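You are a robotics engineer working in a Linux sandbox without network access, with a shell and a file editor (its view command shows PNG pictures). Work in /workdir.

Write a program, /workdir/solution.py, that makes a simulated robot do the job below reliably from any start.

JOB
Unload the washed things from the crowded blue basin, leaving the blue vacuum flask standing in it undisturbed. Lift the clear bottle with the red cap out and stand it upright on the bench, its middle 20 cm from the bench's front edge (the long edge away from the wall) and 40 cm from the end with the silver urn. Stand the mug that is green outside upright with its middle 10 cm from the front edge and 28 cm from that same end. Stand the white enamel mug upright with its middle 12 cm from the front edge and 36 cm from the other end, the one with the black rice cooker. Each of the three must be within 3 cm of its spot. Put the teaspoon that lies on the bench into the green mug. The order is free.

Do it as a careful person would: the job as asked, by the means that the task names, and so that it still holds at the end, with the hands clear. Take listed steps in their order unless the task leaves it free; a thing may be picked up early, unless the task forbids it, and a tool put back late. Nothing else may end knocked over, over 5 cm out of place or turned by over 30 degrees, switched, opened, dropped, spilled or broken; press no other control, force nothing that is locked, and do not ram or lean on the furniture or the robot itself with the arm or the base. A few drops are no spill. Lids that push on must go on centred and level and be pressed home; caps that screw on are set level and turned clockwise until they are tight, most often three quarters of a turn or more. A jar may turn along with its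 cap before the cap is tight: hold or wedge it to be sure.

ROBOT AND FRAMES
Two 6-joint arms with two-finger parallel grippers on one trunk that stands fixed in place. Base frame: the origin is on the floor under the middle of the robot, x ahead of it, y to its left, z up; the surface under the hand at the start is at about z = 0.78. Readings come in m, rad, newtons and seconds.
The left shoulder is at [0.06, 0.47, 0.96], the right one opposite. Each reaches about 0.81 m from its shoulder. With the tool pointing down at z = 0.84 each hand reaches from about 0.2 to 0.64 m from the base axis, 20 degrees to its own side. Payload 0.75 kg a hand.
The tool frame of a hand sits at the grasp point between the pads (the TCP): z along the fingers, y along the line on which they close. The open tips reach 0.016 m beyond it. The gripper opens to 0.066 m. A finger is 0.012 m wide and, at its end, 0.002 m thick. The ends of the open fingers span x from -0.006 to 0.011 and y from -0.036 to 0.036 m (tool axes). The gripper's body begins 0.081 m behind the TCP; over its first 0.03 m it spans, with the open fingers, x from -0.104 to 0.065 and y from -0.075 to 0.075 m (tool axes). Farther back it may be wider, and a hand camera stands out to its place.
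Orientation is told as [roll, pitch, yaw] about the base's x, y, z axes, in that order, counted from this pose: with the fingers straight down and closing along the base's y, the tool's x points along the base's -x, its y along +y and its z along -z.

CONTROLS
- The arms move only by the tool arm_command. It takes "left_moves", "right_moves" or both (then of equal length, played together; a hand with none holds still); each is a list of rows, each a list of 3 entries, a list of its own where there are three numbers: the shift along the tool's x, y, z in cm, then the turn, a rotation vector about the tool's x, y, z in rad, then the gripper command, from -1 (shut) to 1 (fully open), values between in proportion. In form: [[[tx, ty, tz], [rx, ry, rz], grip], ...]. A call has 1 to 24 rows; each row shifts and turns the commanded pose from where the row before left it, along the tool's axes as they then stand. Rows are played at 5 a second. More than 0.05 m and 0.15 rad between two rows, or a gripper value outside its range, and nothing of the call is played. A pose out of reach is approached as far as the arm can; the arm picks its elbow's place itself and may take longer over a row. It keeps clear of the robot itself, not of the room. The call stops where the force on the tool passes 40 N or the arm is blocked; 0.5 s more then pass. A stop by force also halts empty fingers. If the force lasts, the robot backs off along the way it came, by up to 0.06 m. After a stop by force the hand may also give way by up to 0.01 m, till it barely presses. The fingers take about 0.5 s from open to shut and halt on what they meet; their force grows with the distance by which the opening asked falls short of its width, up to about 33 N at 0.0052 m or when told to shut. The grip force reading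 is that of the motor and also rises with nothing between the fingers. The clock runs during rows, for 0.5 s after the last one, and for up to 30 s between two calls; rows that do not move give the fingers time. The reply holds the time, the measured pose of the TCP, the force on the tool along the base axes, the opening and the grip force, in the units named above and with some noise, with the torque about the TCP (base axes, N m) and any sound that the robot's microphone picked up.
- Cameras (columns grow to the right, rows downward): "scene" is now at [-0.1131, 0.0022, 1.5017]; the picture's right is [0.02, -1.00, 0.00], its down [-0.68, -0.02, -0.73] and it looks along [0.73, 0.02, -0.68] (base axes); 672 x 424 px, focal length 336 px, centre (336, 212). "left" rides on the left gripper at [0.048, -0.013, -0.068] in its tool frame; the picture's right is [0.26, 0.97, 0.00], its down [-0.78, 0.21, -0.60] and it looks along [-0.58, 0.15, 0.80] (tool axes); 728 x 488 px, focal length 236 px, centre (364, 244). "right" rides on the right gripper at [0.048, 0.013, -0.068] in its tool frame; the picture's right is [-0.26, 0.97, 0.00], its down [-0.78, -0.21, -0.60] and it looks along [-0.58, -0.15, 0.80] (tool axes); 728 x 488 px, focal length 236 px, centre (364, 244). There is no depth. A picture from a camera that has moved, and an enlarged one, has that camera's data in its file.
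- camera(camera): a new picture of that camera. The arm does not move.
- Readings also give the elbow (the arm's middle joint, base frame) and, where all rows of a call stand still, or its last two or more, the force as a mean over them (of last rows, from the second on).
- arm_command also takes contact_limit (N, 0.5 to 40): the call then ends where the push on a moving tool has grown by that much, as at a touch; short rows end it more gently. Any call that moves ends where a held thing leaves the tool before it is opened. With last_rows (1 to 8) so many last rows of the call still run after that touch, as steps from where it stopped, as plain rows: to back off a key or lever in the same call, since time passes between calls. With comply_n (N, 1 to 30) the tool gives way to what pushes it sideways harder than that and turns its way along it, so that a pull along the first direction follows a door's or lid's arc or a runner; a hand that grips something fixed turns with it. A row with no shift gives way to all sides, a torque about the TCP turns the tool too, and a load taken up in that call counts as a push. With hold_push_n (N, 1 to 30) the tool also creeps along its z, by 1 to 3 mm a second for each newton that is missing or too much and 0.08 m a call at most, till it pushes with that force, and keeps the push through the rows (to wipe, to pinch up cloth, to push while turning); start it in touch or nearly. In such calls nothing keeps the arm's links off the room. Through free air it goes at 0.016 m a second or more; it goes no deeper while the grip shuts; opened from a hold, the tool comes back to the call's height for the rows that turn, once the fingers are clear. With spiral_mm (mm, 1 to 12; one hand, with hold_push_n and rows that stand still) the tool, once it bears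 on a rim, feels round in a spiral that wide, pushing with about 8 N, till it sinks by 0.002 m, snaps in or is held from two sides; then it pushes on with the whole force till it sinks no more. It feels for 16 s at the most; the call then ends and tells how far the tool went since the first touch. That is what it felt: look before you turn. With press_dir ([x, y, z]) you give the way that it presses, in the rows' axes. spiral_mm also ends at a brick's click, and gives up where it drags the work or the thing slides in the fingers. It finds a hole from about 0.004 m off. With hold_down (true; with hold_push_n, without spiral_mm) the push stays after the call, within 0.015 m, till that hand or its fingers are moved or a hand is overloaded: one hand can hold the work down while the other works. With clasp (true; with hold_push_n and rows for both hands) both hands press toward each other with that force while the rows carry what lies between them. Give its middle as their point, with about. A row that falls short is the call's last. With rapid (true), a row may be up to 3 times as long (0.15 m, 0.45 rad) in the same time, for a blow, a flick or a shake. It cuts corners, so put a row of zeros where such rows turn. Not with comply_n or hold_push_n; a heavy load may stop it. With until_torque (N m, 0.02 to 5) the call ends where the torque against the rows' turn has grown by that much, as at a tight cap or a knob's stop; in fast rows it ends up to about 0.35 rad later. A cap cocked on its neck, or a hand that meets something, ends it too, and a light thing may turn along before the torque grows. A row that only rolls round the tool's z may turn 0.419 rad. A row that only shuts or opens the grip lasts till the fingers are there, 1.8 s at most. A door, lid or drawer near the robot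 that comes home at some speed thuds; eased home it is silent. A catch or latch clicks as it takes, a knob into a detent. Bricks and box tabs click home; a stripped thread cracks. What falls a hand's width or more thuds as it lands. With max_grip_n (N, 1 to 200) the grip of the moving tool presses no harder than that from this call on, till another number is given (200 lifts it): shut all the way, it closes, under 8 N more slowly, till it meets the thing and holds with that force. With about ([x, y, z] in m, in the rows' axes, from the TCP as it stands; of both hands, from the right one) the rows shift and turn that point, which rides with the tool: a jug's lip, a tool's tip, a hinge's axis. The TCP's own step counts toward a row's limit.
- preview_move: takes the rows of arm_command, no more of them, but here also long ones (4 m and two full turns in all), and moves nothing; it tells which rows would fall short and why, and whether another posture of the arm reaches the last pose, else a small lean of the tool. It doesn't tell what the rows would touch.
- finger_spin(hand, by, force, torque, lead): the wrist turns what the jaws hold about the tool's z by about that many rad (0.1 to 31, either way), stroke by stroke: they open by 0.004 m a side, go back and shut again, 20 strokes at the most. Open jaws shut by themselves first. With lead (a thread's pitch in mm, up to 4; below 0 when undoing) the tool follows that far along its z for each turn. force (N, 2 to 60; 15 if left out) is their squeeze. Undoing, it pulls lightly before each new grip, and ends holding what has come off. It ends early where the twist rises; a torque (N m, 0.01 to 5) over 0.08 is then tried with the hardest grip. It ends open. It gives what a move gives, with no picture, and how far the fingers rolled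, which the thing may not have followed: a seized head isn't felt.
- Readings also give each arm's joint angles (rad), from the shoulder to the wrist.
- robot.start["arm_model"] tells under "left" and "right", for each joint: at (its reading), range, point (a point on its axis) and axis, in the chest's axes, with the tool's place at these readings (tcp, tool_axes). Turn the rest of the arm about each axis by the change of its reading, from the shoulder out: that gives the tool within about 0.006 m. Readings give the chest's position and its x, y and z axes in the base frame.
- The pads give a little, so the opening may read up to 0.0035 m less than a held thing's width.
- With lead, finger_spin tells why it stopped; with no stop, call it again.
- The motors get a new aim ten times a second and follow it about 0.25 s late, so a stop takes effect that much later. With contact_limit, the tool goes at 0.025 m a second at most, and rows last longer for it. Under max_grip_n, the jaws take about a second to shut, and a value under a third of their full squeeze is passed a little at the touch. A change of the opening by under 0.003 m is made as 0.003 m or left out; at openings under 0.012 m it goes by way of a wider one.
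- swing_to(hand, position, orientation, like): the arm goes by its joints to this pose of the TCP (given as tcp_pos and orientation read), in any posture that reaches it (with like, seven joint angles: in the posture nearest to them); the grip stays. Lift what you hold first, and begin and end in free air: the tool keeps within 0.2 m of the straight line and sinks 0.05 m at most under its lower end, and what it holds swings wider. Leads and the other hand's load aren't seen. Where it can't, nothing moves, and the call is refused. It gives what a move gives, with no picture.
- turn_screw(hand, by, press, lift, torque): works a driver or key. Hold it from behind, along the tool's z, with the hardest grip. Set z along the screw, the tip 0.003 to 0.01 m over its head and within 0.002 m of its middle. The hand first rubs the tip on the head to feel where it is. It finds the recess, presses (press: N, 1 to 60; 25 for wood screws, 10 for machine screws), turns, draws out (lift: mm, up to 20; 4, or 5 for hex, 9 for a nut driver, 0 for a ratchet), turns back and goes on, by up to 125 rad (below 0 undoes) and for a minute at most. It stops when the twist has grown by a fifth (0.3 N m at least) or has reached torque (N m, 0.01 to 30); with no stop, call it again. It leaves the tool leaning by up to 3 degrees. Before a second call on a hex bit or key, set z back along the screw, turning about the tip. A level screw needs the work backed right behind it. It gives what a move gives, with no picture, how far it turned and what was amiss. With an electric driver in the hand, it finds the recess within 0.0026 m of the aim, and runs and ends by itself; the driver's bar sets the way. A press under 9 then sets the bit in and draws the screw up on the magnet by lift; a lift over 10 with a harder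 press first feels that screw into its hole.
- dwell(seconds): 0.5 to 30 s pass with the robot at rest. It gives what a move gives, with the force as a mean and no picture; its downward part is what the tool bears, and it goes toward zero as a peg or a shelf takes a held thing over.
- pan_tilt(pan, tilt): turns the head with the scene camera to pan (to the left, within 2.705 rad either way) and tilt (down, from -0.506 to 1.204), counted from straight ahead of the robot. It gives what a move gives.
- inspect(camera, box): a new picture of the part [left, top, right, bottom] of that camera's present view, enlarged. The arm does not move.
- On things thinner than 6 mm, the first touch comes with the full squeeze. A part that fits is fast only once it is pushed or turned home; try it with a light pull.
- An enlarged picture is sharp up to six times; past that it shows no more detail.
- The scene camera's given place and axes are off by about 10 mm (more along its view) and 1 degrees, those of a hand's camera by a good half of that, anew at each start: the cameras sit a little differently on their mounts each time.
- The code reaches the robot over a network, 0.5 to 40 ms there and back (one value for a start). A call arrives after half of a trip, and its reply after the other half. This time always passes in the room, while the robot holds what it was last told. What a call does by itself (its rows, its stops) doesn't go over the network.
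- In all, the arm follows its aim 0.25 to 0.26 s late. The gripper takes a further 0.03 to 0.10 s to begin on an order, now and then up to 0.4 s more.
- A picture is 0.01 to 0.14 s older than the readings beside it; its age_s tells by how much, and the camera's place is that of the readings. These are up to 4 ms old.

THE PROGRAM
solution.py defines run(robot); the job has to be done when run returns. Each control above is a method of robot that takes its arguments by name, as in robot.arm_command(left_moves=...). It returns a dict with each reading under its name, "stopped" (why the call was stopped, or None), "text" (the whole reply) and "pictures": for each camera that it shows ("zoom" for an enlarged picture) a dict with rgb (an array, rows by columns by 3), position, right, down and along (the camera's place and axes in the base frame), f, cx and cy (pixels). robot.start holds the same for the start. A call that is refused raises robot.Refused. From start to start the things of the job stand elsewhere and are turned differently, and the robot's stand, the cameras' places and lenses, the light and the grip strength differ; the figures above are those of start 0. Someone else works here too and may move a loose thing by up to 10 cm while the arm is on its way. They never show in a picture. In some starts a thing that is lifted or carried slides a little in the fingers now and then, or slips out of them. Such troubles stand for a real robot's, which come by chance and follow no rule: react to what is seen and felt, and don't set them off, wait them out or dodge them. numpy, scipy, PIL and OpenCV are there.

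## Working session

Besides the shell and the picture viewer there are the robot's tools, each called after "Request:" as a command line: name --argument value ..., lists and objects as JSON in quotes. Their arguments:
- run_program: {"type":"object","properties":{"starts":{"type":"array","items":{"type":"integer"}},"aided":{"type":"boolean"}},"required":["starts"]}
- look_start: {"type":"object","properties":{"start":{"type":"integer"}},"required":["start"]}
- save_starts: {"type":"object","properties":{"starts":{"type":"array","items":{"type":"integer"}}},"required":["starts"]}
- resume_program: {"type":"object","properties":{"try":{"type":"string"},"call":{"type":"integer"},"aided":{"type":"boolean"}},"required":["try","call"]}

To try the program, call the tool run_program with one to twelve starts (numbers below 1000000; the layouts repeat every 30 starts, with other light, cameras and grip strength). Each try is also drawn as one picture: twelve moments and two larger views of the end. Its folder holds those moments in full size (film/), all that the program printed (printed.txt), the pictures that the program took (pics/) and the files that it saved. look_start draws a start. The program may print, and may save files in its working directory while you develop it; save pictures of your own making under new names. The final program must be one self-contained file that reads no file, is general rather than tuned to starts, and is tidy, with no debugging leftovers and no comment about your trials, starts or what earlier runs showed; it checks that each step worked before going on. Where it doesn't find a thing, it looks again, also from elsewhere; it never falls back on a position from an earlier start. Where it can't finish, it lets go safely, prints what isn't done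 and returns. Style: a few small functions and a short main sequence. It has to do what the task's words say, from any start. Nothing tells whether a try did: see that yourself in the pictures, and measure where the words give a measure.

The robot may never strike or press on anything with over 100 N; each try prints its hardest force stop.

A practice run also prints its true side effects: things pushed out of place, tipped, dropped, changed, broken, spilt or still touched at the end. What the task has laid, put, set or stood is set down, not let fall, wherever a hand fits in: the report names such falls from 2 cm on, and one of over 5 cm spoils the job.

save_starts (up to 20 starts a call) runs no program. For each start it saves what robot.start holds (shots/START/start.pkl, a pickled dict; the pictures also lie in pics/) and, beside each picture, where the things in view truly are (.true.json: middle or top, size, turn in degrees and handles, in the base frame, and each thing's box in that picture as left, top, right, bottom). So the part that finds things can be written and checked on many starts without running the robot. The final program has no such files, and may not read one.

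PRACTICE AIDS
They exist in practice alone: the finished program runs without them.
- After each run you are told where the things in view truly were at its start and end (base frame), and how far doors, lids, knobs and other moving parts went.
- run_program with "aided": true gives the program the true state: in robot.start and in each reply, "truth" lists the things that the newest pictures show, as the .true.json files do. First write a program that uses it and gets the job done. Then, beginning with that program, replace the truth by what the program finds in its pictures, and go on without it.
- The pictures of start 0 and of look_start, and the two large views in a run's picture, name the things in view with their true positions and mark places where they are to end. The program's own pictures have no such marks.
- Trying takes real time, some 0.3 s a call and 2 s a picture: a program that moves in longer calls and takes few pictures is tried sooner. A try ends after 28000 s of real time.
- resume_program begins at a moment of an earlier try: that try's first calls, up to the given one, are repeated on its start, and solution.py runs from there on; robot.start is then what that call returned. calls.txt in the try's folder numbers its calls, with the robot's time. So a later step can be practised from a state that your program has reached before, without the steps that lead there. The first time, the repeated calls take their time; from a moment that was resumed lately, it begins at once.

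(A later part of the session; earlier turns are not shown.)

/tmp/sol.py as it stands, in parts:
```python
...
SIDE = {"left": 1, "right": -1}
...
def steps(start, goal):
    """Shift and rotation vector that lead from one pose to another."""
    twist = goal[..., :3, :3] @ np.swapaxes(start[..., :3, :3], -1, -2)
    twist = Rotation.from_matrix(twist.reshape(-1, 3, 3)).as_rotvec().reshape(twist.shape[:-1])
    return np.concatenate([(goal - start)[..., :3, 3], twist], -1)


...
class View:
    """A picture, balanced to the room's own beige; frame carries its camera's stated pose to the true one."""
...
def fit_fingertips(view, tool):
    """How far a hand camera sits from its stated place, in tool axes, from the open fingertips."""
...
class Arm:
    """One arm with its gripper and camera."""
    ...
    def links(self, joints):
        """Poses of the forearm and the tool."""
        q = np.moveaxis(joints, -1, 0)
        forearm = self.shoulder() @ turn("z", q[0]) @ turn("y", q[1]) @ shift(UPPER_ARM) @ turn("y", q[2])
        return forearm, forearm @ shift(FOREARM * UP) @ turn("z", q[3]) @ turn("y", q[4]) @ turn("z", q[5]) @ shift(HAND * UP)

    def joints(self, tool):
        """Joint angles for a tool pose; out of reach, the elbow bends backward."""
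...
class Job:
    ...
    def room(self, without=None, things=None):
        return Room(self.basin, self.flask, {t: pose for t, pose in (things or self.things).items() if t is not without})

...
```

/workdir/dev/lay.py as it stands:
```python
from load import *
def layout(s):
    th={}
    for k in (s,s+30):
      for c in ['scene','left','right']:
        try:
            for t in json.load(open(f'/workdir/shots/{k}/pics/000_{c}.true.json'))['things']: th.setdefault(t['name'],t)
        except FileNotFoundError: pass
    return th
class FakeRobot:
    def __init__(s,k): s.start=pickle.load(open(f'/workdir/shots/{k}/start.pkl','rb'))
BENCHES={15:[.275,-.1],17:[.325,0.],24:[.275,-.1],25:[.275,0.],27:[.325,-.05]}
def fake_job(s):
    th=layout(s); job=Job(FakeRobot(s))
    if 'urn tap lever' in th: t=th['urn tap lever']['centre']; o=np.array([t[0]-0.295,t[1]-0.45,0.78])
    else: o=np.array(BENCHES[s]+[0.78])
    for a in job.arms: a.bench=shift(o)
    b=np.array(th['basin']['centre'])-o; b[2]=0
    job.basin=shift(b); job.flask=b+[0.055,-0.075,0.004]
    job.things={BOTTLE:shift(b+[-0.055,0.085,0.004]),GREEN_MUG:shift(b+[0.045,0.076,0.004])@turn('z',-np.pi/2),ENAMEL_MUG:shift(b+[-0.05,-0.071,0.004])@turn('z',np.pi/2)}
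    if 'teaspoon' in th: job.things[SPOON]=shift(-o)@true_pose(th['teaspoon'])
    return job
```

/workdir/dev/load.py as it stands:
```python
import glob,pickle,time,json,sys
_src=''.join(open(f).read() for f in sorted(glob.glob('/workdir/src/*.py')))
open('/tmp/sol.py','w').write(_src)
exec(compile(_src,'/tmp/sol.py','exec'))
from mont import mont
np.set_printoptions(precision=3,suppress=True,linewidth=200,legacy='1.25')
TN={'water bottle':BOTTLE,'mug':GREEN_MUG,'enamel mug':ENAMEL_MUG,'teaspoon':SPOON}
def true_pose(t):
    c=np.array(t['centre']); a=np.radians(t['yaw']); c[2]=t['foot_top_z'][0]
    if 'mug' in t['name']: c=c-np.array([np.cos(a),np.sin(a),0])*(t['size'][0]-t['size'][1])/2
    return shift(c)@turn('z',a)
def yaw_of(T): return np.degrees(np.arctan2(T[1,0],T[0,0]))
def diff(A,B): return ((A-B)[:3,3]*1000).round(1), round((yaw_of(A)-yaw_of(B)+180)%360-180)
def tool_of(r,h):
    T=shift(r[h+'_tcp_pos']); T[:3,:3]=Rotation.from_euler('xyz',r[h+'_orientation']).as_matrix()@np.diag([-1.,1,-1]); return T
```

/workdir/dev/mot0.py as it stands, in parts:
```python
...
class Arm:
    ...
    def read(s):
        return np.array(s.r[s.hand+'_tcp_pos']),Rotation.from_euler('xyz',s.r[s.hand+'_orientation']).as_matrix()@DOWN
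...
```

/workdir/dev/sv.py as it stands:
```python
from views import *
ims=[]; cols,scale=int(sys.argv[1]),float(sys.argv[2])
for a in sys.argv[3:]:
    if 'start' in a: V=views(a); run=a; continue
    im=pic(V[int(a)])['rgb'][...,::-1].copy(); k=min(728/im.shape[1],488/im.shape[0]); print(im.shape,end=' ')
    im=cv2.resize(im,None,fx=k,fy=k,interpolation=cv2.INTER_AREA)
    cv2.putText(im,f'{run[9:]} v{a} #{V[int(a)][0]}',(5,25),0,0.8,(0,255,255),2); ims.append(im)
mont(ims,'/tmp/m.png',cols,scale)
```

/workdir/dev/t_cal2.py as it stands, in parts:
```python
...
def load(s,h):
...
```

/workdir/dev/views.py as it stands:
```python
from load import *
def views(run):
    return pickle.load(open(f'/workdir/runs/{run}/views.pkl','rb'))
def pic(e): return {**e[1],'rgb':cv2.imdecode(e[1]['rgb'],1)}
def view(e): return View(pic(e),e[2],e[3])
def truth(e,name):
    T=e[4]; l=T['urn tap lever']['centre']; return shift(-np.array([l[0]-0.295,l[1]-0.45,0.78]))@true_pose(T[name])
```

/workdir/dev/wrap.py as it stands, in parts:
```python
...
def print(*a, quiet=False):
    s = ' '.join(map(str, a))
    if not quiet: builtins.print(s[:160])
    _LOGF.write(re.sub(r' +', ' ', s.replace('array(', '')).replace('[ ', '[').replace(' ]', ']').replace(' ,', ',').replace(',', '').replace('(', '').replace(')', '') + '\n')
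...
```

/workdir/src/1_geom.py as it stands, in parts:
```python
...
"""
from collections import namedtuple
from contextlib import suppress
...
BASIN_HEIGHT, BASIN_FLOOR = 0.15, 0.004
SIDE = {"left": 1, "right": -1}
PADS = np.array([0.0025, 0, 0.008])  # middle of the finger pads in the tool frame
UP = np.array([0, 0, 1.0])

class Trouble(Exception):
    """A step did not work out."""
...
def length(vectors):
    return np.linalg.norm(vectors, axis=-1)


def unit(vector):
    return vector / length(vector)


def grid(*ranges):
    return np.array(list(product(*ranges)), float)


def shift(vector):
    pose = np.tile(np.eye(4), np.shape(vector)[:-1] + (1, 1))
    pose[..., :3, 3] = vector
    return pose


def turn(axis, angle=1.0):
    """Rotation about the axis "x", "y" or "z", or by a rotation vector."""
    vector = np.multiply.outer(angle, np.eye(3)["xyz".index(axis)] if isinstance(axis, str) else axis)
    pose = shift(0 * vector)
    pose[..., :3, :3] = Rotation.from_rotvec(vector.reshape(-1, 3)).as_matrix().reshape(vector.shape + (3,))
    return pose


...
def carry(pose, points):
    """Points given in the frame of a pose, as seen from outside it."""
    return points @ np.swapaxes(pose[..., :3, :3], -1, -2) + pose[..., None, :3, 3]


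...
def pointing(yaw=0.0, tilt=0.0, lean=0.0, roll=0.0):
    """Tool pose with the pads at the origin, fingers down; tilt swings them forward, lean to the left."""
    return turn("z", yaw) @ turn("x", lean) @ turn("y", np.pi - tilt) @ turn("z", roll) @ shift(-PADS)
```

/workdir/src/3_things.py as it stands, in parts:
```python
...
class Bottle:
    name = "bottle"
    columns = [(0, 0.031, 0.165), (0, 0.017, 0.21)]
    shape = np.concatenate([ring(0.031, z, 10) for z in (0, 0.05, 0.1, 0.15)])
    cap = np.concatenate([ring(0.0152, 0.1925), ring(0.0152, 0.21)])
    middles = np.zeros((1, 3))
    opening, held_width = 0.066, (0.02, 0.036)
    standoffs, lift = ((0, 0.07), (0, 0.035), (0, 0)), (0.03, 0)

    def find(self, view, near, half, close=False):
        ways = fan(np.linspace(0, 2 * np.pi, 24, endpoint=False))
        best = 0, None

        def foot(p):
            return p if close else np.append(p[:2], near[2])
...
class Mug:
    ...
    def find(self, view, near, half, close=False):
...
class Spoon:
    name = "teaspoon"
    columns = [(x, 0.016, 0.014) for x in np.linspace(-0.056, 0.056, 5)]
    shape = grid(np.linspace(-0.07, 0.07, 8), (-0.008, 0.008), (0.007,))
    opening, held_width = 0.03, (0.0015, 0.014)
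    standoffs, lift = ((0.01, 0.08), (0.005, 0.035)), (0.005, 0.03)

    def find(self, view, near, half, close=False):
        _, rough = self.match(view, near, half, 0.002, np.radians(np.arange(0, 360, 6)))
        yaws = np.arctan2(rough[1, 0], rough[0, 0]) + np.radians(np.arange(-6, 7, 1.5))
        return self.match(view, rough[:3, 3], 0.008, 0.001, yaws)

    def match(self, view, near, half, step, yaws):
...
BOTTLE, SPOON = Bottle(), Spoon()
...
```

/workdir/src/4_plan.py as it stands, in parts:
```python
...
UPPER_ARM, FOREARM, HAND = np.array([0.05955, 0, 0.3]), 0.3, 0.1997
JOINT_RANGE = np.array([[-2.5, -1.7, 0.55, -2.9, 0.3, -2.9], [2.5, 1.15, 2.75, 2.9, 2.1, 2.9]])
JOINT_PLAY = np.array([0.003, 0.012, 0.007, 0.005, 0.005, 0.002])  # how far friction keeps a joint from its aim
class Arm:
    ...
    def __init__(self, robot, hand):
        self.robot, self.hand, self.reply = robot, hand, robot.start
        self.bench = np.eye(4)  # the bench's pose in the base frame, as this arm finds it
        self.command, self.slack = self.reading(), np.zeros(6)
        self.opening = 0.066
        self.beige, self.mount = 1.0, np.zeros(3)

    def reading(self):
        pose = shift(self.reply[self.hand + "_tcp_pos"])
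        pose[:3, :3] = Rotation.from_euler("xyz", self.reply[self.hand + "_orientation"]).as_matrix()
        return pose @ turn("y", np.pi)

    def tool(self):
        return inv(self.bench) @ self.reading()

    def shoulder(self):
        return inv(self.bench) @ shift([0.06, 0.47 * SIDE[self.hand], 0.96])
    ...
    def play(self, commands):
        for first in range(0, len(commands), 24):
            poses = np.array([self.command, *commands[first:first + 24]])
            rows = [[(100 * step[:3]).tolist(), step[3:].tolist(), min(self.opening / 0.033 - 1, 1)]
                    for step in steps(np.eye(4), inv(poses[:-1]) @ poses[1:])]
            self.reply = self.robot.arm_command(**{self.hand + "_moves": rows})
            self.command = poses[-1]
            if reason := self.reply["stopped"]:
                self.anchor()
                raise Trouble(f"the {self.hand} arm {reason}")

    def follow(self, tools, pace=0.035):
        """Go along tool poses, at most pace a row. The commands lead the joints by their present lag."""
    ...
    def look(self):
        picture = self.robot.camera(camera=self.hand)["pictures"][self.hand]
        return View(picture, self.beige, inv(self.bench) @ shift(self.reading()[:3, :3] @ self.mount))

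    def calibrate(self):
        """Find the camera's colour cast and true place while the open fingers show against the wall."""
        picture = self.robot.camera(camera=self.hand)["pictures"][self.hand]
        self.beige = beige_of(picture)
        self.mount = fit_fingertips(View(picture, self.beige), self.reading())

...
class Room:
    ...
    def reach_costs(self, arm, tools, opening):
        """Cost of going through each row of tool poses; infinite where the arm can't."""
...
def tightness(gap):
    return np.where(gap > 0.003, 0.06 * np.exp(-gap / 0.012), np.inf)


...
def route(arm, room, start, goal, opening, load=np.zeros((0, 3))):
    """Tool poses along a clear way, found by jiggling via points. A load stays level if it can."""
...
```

```bash
cd /workdir/dev && cat > t_fric2.py <<'EOF'
from lay import *
for s in (5,7,3):
    out,bench,cap,T=pickle.load(open(f'/workdir/runs/010_start{s}/cal.pkl','rb'))
    for h in SIDE:
        arm=Arm(FakeRobot(0),h); D=[]
        for o in out:
            if o['hand']!=h: continue
            r=o['reply']; t=tool_of(r,h); q=arm.joints(t); J=steps(arm.links(q)[1],arm.links(q+1e-5*np.eye(6))[1])/1e-5
            D.append((q,J,np.r_[r[h+'_wrist_force'],r[h+'_ft_torque']],arm.joints(o['command'])-q))
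        Q,J,F,E=[np.array(x) for x in zip(*D)]
        res=[]
        for name,M in (('full',[np.linalg.pinv(j)[:3] for j in J]),('v',[np.linalg.pinv(j[:,:3]) for j in J]),('v3',[np.c_[np.linalg.pinv(j[:3,:3]),np.zeros((3,3))] for j in J])):
            M=np.array(M); A=np.concatenate([M*E[:,None,:],M],2).reshape(-1,12); c=np.linalg.lstsq(A,F[:,:3].ravel(),rcond=None)[0]
            res.append((name,(A@c-F[:,:3].ravel()).std().round(1)))
        print(s,h,F[:,:3].std().round(1),res,'E',np.abs(E).mean(0),'maxT',np.abs(F[:,3:]).max(0))
        if h=='left' and s==3:
            for k in np.argsort(Q[:,2]): print(Q[k].round(2),F[k].round(1),(E[k]*1000).round())
EOF
python t_fric2.py; sed -n 40,58p ../runs/009_start3/log.txt | cut -c1-220; grep -n "^6[4-7]" ../runs/009_start3/calls.txt | cut -c1-300
```

```text
5 left 8.7 [('full', 2.9), ('v', 4.6), ('v3', 4.8)] E [0.003 0.011 0.01  0.006 0.006 0.005] maxT [0.4  0.41 0.45]
5 right 7.2 [('full', 2.2), ('v', 2.8), ('v3', 3.4)] E [0.003 0.009 0.01  0.006 0.004 0.004] maxT [0.38 0.34 0.39]
7 left 8.8 [('full', 3.5), ('v', 4.5), ('v3', 5.1)] E [0.004 0.013 0.009 0.005 0.004 0.006] maxT [0.33 0.32 0.39]
7 right 7.1 [('full', 2.7), ('v', 3.5), ('v3', 4.1)] E [0.003 0.011 0.007 0.005 0.005 0.004] maxT [0.26 0.24 0.29]
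3 left 9.0 [('full', 4.1), ('v', 5.6), ('v3', 5.5)] E [0.003 0.011 0.012 0.007 0.004 0.004] maxT [0.37 0.43 0.45]
[-0.35  0.55  0.77 -0.74  1.5   1.73] [-21.4   9.2  -8.4   0.1   0.4  -0.3] [ -4.   4. -30.  -3.   3.  -3.]
[-0.43  0.42  0.77 -0.25  2.03 -0.58] [-20.7   8.5 -13.1  -0.1  -0.4   0.1] [  3.  -2. -13.  -4.   5.  -2.]
[-1.18  0.39  0.86  0.45  1.41 -0.04] [ -8.2  19.3 -10.3   0.4   0.2   0.2] [  6.  -4. -12.   0.  -9.   7.]
[-1.22  0.49  1.07  0.52  0.94  2.53] [-5.4 17.1 -3.2  0.3  0.2  0.3] [  0.  -2. -19.   5.  -5.   3.]
[-0.15  0.34  1.12 -0.99  1.61  1.19] [23.  -3.3  7.6  0.2  0.2 -0.3] [  4. -37. -13.  -9.   1.  -4.]
[-1.22  0.09  1.23  0.66  1.6  -0.73] [-4.9 13.8 -9.9 -0.2 -0.3 -0.2] [  1.   2. -19.   4.   5.   4.]
[-0.38  0.32  1.24 -1.21  1.62 -2.17] [-16.5   5.6  -6.1  -0.2  -0.1   0.4] [ -1.   3. -24.  -4.  13.  -6.]
[-0.98  0.16  1.39  0.1   1.4   1.48] [-4.7  9.7 -2.1  0.4  0.2  0.1] [ -4.   2. -23.   5.   3.  -1.]
[-0.09  0.33  1.4  -1.03  1.47  2.49] [-14.9   1.7  -1.6   0.1   0.2  -0.4] [  7.  -1. -16. -11.  -2.   0.]
[-0.51  0.19  1.47 -0.27  0.65 -2.18] [-9.9  7.  -1.7  0.1  0.4 -0.1] [ -0.  -3. -17.  -0.  -3.   4.]
[-0.39  0.11  1.48 -0.68  1.65  1.96] [16.9 -5.6  5.1  0.3  0.2 -0.2] [ -4. -40.   2.  -7.  -2.  -2.]
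[-0.36 -0.12  1.48 -0.63  1.42 -0.81] [-11.2   4.7 -10.   -0.3  -0.3   0.2] [ -4.   3. -15.   2.   4.  -2.]
[-1.22  0.08  1.59  0.76  0.87 -1.12] [  4.5 -10.2  -1.7  -0.3  -0.   -0.2] [ -1. -39.   2.  10.  -4.  -3.]
[-0.12 -0.13  1.76 -0.87  1.37  0.12] [ 4.8 -1.5 -7.1 -0.2 -0.3  0.3] [  3. -32. -11.  -2.   1.  -3.]
[-0.36  0.27  1.8  -1.21  0.69  0.66] [-13.4   6.8   1.7  -0.    0.1  -0.4] [ -8.  -1. -12. -13.  -9.  -1.]
[-0.02  0.02  1.81 -0.83  0.97  1.13] [-12.8   0.6  -2.1  -0.1   0.3  -0.3] [ -4.   4. -19.  -5.  -5.   3.]
[ 0.27  0.29  1.89 -1.25  1.36 -2.17] [-10.5  -3.6   1.9   0.1  -0.1   0.2] [  3.   0. -11.  -6.   5.   1.]
[-0.23  0.04  1.91 -1.37  1.17 -1.46] [ 0.6 -1.   6.9 -0.1  0.1 -0.4] [  4.  -0.   5. -14.  -2.   5.]
[ 0.37 -0.6   2.01 -0.68  1.24 -2.11] [10.7  1.4  5.   0.2 -0.2  0.3] [  2. -20.   1.  -6.  -2.   8.]
[-0.17 -0.11  2.04 -0.72  0.88 -2.64] [14.7 -2.3 -0.4 -0.1  0.3 -0.2] [  2. -22.  -7.  -7.  -5.   3.]
[ 0.2  -0.05  2.06 -0.85  1.11  1.04] [-11.7  -3.5  -2.8   0.   -0.2   0.2] [  2.  -2. -10.  -5.  -0.   2.]
[-0.62 -0.62  2.19  0.03  0.75 -0.21] [ 9.7 -5.3  7.7  0.2  0.4 -0. ] [  1. -18.  -7.  -5.  -1.   2.]
[ 0.37 -0.49  2.19 -1.04  1.29 -1.48] [ 1.  -2.7  4.3  0.3 -0.2  0.4] [  6.   7.   6. -15.   4.  13.]
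[ 0.34 -0.69  2.29 -0.73  1.17  0.63] [ 9.6  2.5  2.6  0.1 -0.4  0.3] [ -0. -12.  -4.  -4.   5.   1.]
[ 0.11 -0.39  2.35 -1.31  1.13  0.96] [ 0.  -1.   6.   0.2 -0.1  0.4] [ -5.   6.  -2. -12.   6.   3.]
[ 0.66 -0.73  2.45 -1.25  1.17  2.19] [ 9.1  7.5  3.4 -0.   0.2 -0.4] [ -4. -14.  -3. -13. -10.  -9.]
3 right 9.0 [('full', 2.5), ('v', 4.6), ('v3', 4.8)] E [0.004 0.016 0.01  0.007 0.005 0.005] maxT [0.36 0.37 0.41]
#53 route gap 0.026 strain 0.00 top 0.43 cpu 1.5
#54 grip 0.066 0.066 [4.3 -2.9 -6.8]
#55 go [0.14 0.106 0.248] err [0.5 -1.4 -3. 0.1 -0.1 0.1] op 0.066
#56 v12 CLOSE bottle 0.8 [0.143 0.044 0.017] 0 true [0.14 0.046 0.004] 180.0 0
#58 go [0.14 0.078 0.241] err [-0.4 -0.1 -0.3 -0.2 0.5 0.2] op 0.066
#59 v13 CLOSE bottle 0.75 [0.139 0.049 0.014] 0 true [0.14 0.046 0.004] 180.0 0
#60 go [0.14 0.049 0.218] err [0.2 -0.8 1.1 0.1 -0.2 -0.1] op 0.066
#61 v14 CLOSE bottle 0.8 [0.141 0.044 0.013] 0 true [0.14 0.046 0.004] 180.0 0
#62 go [0.14 0.049 0.217] err [-0.4 -0.5 0.3 0.1 -0.1 0.1] op 0.066
#63 grip 0 0.0287 [-10.2 10.6 0.7]
#65 go [0.14 0.049 0.238] err [0.4 -1.7 -4.8 0.2 0.7 0.1] op 0.0287
 #66 arm_command ['stopped in row 10 left hand: the force on the tool passed its limit at 40 N the readings are from after the stop; the commanded pose is now the measured one']
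#68 grip 0.066 0.0656 [-10.8 8.2 -4.3]
#70 go [0.137 0.066 0.257] err [-1. 1.9 -0.6 0.4 -0.1 -0.2] op 0.0656
#71 go [0.136 0.093 0.279] err [1.6 -2.4 2.9 -0.4 0. -0.1] op 0.0656
#71 route gap 0.060 strain 0.00 top 0.49 cpu 1.1
the left arm stopped in row 10 left hand: the force on the tool passed its limit at 40 N the readings are from after the stop; the commanded pose is now the measured one
#75 v16 find bottle 0.92 [0.126 0.056 0.004] 0 true [0.125 0.054 0.004] -174.0 0
#75 v16 find green mug 0.74 [0.243 0.037 0.004] -88 true [0.24 0.037 0.004] -90.0 0
64:64 93.7 s arm_command
65:65 94.8 s arm_command
66:66 97.2 s arm_command
67:67 98.0 s swing_to
```

```bash
cd /workdir
python - <<'EOF'
import re
p='/workdir/src/4_plan.py'; s=open(p).read()
s=s.replace("[[-2.5, -1.7, 0.55,","[[-2.5, -1.7, 0.75,")
s=s.replace('''        self.bench = np.eye(4)  # the bench's pose in the base frame, as this arm finds it
        self.command, self.slack = self.reading(), np.zeros(6)
        self.opening = 0.066
        self.beige, self.mount = 1.0, np.zeros(3)
''','''        self.command, self.slack, self.opening, self.beige = self.reading(), np.zeros(6), WIDE_OPEN, 1.0
        self.bench = np.eye(4)  # the bench's pose in the base frame, as this arm finds it
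        self.offsets = np.zeros(6)  # true joint angles less their readings
        self.mount = np.eye(4)  # carries the camera's stated pose to the true one, in the tool frame
''')
s=s.replace('''        return inv(self.bench) @ self.reading()

    def shoulder''','''        return self.links(self.joints(inv(self.bench) @ self.reading()) + self.offsets)[1]

    def shoulder''')
s=s.replace("min(self.opening / 0.033 - 1, 1)","2 * self.opening / WIDE_OPEN - 1")
s=s.replace('''        return View(picture, self.beige, inv(self.bench) @ shift(self.reading()[:3, :3] @ self.mount))

    def calibrate(self):''','''        return View(picture, self.beige, self.tool() @ self.mount @ inv(self.reading()))

    def calibrate_camera(self):''')
s=s.replace("self.mount = fit_fingertips(View(picture, self.beige), self.reading())","self.mount = shift(fit_fingertips(View(picture, self.beige), self.reading()))")
s+='''
def travel(arm, room, goal):
    """Take the empty hand to a pose; where the arm is stopped, it sets out once more."""
    with suppress(Trouble):
        return arm.follow(route(arm, room, arm.tool(), goal, arm.opening))
    arm.follow(route(arm, room, arm.tool(), goal, arm.opening), pace=0.015)


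def viewpoints(arm, room, point, count):
    """Tool poses in free air that show a point, in postures as unlike as can be."""
    choices = grid(range(0, 360, 30), (15, 50, 85), range(-150, 151, 60), (0,), (-0.1, 0.1), (-0.14,))
    yaw, tilt, roll = np.radians(choices[:, :3]).T
    tools = shift(point) @ pointing(yaw, tilt, 0, roll) @ shift(choices[:, 3:])
    postures = arm.joints(tools[room.reach_costs(arm, tools[:, None], WIDE_OPEN) < tightness(0.06)])
    chosen = [postures[0]]
    while len(chosen) < count:
        chosen.append(postures[length(postures[:, None] - chosen).min(1).argmax()])
    return arm.links(np.array(sorted(chosen, key=lambda joints: joints[5])))[1]


def fit_joints(arm, room, bottle):
    """Look at the bottle's cap from all round; gives the errors of the joints, the camera's aim and the bench's place."""
    cap, sights = bottle + BOTTLE.cap.mean(0), []
    for tool in viewpoints(arm, room, cap, 10):
        travel(arm, room, tool)
        view = arm.look()
        score, seen = BOTTLE.find(view, bottle, 0.07, close=True)
        if score > 0.5:
            eye, spot = carry(inv(arm.tool()), np.array([view.origin, seen[:3, 3] + cap - bottle]))
            sights.append(np.concatenate([arm.joints(arm.tool()), eye, unit(spot - eye)]))
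    if len(sights) < 6:
        raise Trouble(f"the {arm.hand} hand does not see the bottle's cap")
    joints, eyes, rays = np.split(np.array(sights), [6, 9], axis=1)
    usual = np.append(np.radians([1.2, 0.5, 0.5, 3, 2, 2, 0.4, 0.4, 0.4]), [0.005, 0.012, 0.001])

    def misfit(p):
        local = carry(inv(arm.links(joints + p[:6])[1] @ turn(p[6:9])), (cap + p[9:])[None])[:, 0]
        return np.append(np.cross(rays, local - eyes) / 0.001, p / usual)

    fit = least_squares(misfit, np.zeros(12), loss="soft_l1", x_scale=usual)
    if np.abs(fit.fun).mean() > 1.5:
        raise Trouble(f"the {arm.hand} hand's views of the cap disagree")
    return fit.x[:6], turn(fit.x[6:9]), shift(fit.x[9:])


'''
open(p,'w').write(s)
p='/workdir/src/1_geom.py'; s=open(p).read()
s=s.replace('''SIDE = {"left": 1, "right": -1}
''','''SIDE = {"left": 1, "right": -1}
WIDE_OPEN = 0.066
''').replace("from collections import namedtuple","from collections import Counter, namedtuple")
open(p,'w').write(s)
p='/workdir/src/3_things.py'; s=open(p).read()
s=s.replace("opening, held_width = 0.066, (0.02, 0.036)","opening, held_width = WIDE_OPEN, (0.02, 0.036)").replace("0.03, (0.0015, 0.014)","0.03, (0.0008, 0.014)")
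open(p,'w').write(s)
EOF
grep -h "grip 0 " runs/00[89]*/log.txt | awk '{print $4}' | sort -n | tr '\n' ' '; grep -h -A3 "left the tool" runs/009_start5/log.txt | cut -c1-200 | head -12; grep -n "teaspoon" runs/009_start7/log.txt | cut -c1-200 | head -30; tail -c 300 src/4_plan.py | cat -A | tail -5;  tail -c 100 src/3_things.py | cat -A | tail -4
```

```text
0.0013 0.0016 0.0021 0.0036 0.0036 0.0042 0.0048 0.0049 0.005 0.0053 0.0054 0.0056 0.006 0.0065 0.0065 0.0066 0.0074 0.0075 0.0076 0.0083 0.0287 0.0292 0.0298 0.0301 0.0306 0.0308 0.0311  #134 arm_command ['stopped in row 8 left hand: the held thing left the tool; the commanded pose is now the measured one']
#136 grip 0.036 0.036 [6.2 -7.2 6.7]
#137 go [0.186 0.064 0.193] err [-0.7 0. -9.1 0.6 0.8 -0.2] op 0.036
#138 go [0.177 0.07 0.236] err [1.3 0.7 0.6 0.1 -0.3 0.1] op 0.036
--
the left arm stopped in row 8 left hand: the held thing left the tool; the commanded pose is now the measured one
#144 v34 find bottle 0.81 [0.199 0.261 0.] 0 true [0.198 0.259 0.] -150.0 0
#144 v34 find green mug 0.49 [0.223 0.078 0.] -84 true [0.215 0.077 0.004] -80.0 0
#144 v35 find green mug 0.82 [0.216 0.075 0.004] -80 true [0.215 0.077 0.004] -80.0 0
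--
 #219 arm_command ['stopped in row 4 left hand: the held thing left the tool; the commanded pose is now the measured one']
#221 grip 0.03 0.03 [-0.6 0.2 5.1]
3:#13 v4 find teaspoon 0.71 [0.196 0.191 0.] 180 true [0.2 0.184 0.] 180.0 0
4:#13 v5 find teaspoon 0.69 [0.193 0.191 0.004] 180 true [0.2 0.184 0.] 180.0 0
5:#13 v6 find teaspoon 0.5 [0.183 -0.453 0.] 172 true [0.2 0.184 0.] 180.0 0
8:#13 MOVE teaspoon left cost 0.085 grip [0.008 -0.004 0.016] z[0. 0.47 -0.88] y[0. -0.88 -0.47] place [0.085 0.53 0.] 0 cpu 5.6
13:#17 v7 CLOSE teaspoon 0.68 [0.202 0.192 0.] -176 true [0.2 0.184 0.] 180.0 0
15:#19 v8 CLOSE teaspoon 0.61 [0.196 0.196 0.] -174 true [0.2 0.184 0.] 180.0 0
33:#52 v9 find teaspoon 0.8 [0.107 0.521 0.] -14 true [0.11 0.52 -0.003] -16.0 13
34:#52 v10 find teaspoon 0.44 [0.271 0.094 0.004] 180 true [0.11 0.52 -0.003] -16.0 13
35:#52 v11 find teaspoon 0.49 [0.184 -0.453 0.] 172 true [0.11 0.52 -0.003] -16.0 13
62:#79 v15 find teaspoon 0.8 [0.107 0.521 0.] -14 true [0.11 0.52 -0.003] -16.0 13
63:#79 v16 find teaspoon 0.36 [0.174 -0.12 0.004] 86 true [0.11 0.52 -0.003] -16.0 13
64:#79 v17 find teaspoon 0.51 [0.184 -0.453 0.] 172 true [0.11 0.52 -0.003] -16.0 13
80:#91 v19 find teaspoon 0.8 [0.107 0.521 0.] -14 true [0.11 0.52 -0.003] -16.0 13
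81:#91 v20 find teaspoon 0.4 [0.145 0.143 0.004] -147 true [0.11 0.52 -0.003] -16.0 13
82:#91 v21 find teaspoon 0.49 [0.185 -0.453 0.] 171 true [0.11 0.52 -0.003] -16.0 13
107:#122 v24 find teaspoon 0.8 [0.107 0.521 0.] -14 true [0.11 0.52 -0.003] -16.0 13
108:#122 v26 find teaspoon 0.5 [0.183 -0.453 0.] 172 true [0.11 0.52 -0.003] -16.0 13
111:#122 MOVE teaspoon left cost 0.021 grip [-0.042 0. 0.017] z[0.12 0. -0.99] y[0. 1. 0.] place [0.087 0.352 0.08] 85 cpu 0.3
116:#125 v27 CLOSE teaspoon 0.71 [0.125 0.528 0.] -11 true [0.11 0.52 -0.003] -16.0 13
121:the left hand sees the teaspoon 1.9 cm from where it was
124:#131 v28 find teaspoon 0.8 [0.107 0.521 0.] -14 true [0.11 0.52 -0.003] -16.0 13
125:#131 v29 find teaspoon 0.39 [0.174 -0.117 0.004] 84 true [0.11 0.52 -0.003] -16.0 13
126:#131 v30 find teaspoon 0.5 [0.184 -0.453 0.] 171 true [0.11 0.52 -0.003] -16.0 13
129:#131 MOVE teaspoon left cost 0.021 grip [-0.042 0. 0.017] z[0.12 0. -0.99] y[0. 1. 0.] place [0.087 0.352 0.08] 85 cpu 0.4
134:#133 v31 CLOSE teaspoon 0.7 [0.125 0.528 0.] -11 true [0.11 0.52 -0.003] -16.0 13
136:#135 v32 CLOSE teaspoon 0.57 [0.103 0.528 0.] -7 true [0.11 0.52 -0.003] -16.0 13
146:the fingers missed the teaspoon
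149:#152 v33 find teaspoon 0.86 [0.103 0.506 0.] -26 true [0.104 0.503 -0.004] -29.0 18
150:#152 v34 find teaspoon 0.4 [0.146 0.144 0.004] -147 true [0.104 0.503 -0.004] -29.0 18
151:#152 v35 find teaspoon 0.49 [0.182 -0.453 0.] 172 true [0.104 0.503 -0.004] -29.0 18
    if np.abs(fit.fun).mean() > 1.5:$
        raise Trouble(f"the {arm.hand} hand's views of the cap disagree")$
    return fit.x[:6], turn(fit.x[6:9]), shift(fit.x[9:])$
$
$
375)$
ENAMEL_MUG = Mug("enamel mug", "white", radius=0.043, height=0.08, handle=0.032, mouth=0.04)$
$
$
```

```bash
cd /workdir/dev && grep -n "find" ../runs/009_start5/log.txt | tail -8 | cut -c1-160; python sv.py 3 0.8 009_start7 4 7 8 31 32 33 009_start5 $(grep -o "v[0-9]* find green" ../runs/009_start5/log.txt | tail -1 | tr -dc 0-9) 35 008_start0 5
```

```text
229:#201 v55 find teaspoon 0.51 [0.18 -0.456 0.] 171 true [0.083 0.518 0.] -129.0 0
230:#201 v54 find enamel mug 0.62 [0.145 -0.047 0.004] 88 true [0.145 -0.047 0.004] 90.0 0
250:#228 v58 find bottle 0.81 [0.199 0.261 0.] 0 true [0.198 0.259 0.] -150.0 0
251:#228 v58 find green mug 1.0 [0.088 0.373 0.] -76 true [0.086 0.373 0.] -73.0 0
252:#228 v58 find teaspoon 0.97 [0.089 0.537 0.] -122 true [0.09 0.538 -0.001] -123.0 5
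253:#228 v59 find teaspoon 0.45 [0.145 0.193 0.004] -140 true [0.09 0.538 -0.001] -123.0 5
254:#228 v60 find teaspoon 0.5 [0.169 -0.457 0.] 177 true [0.09 0.538 -0.001] -123.0 5
255:#228 v59 find enamel mug 0.53 [0.146 -0.047 0.004] 88 true [0.145 -0.047 0.004] 90.0 0
(424, 672, 3) (488, 728, 3) (488, 728, 3) (488, 728, 3) (488, 728, 3) (424, 672, 3) (424, 672, 3) (424, 672, 3) (424, 672, 3) 
```

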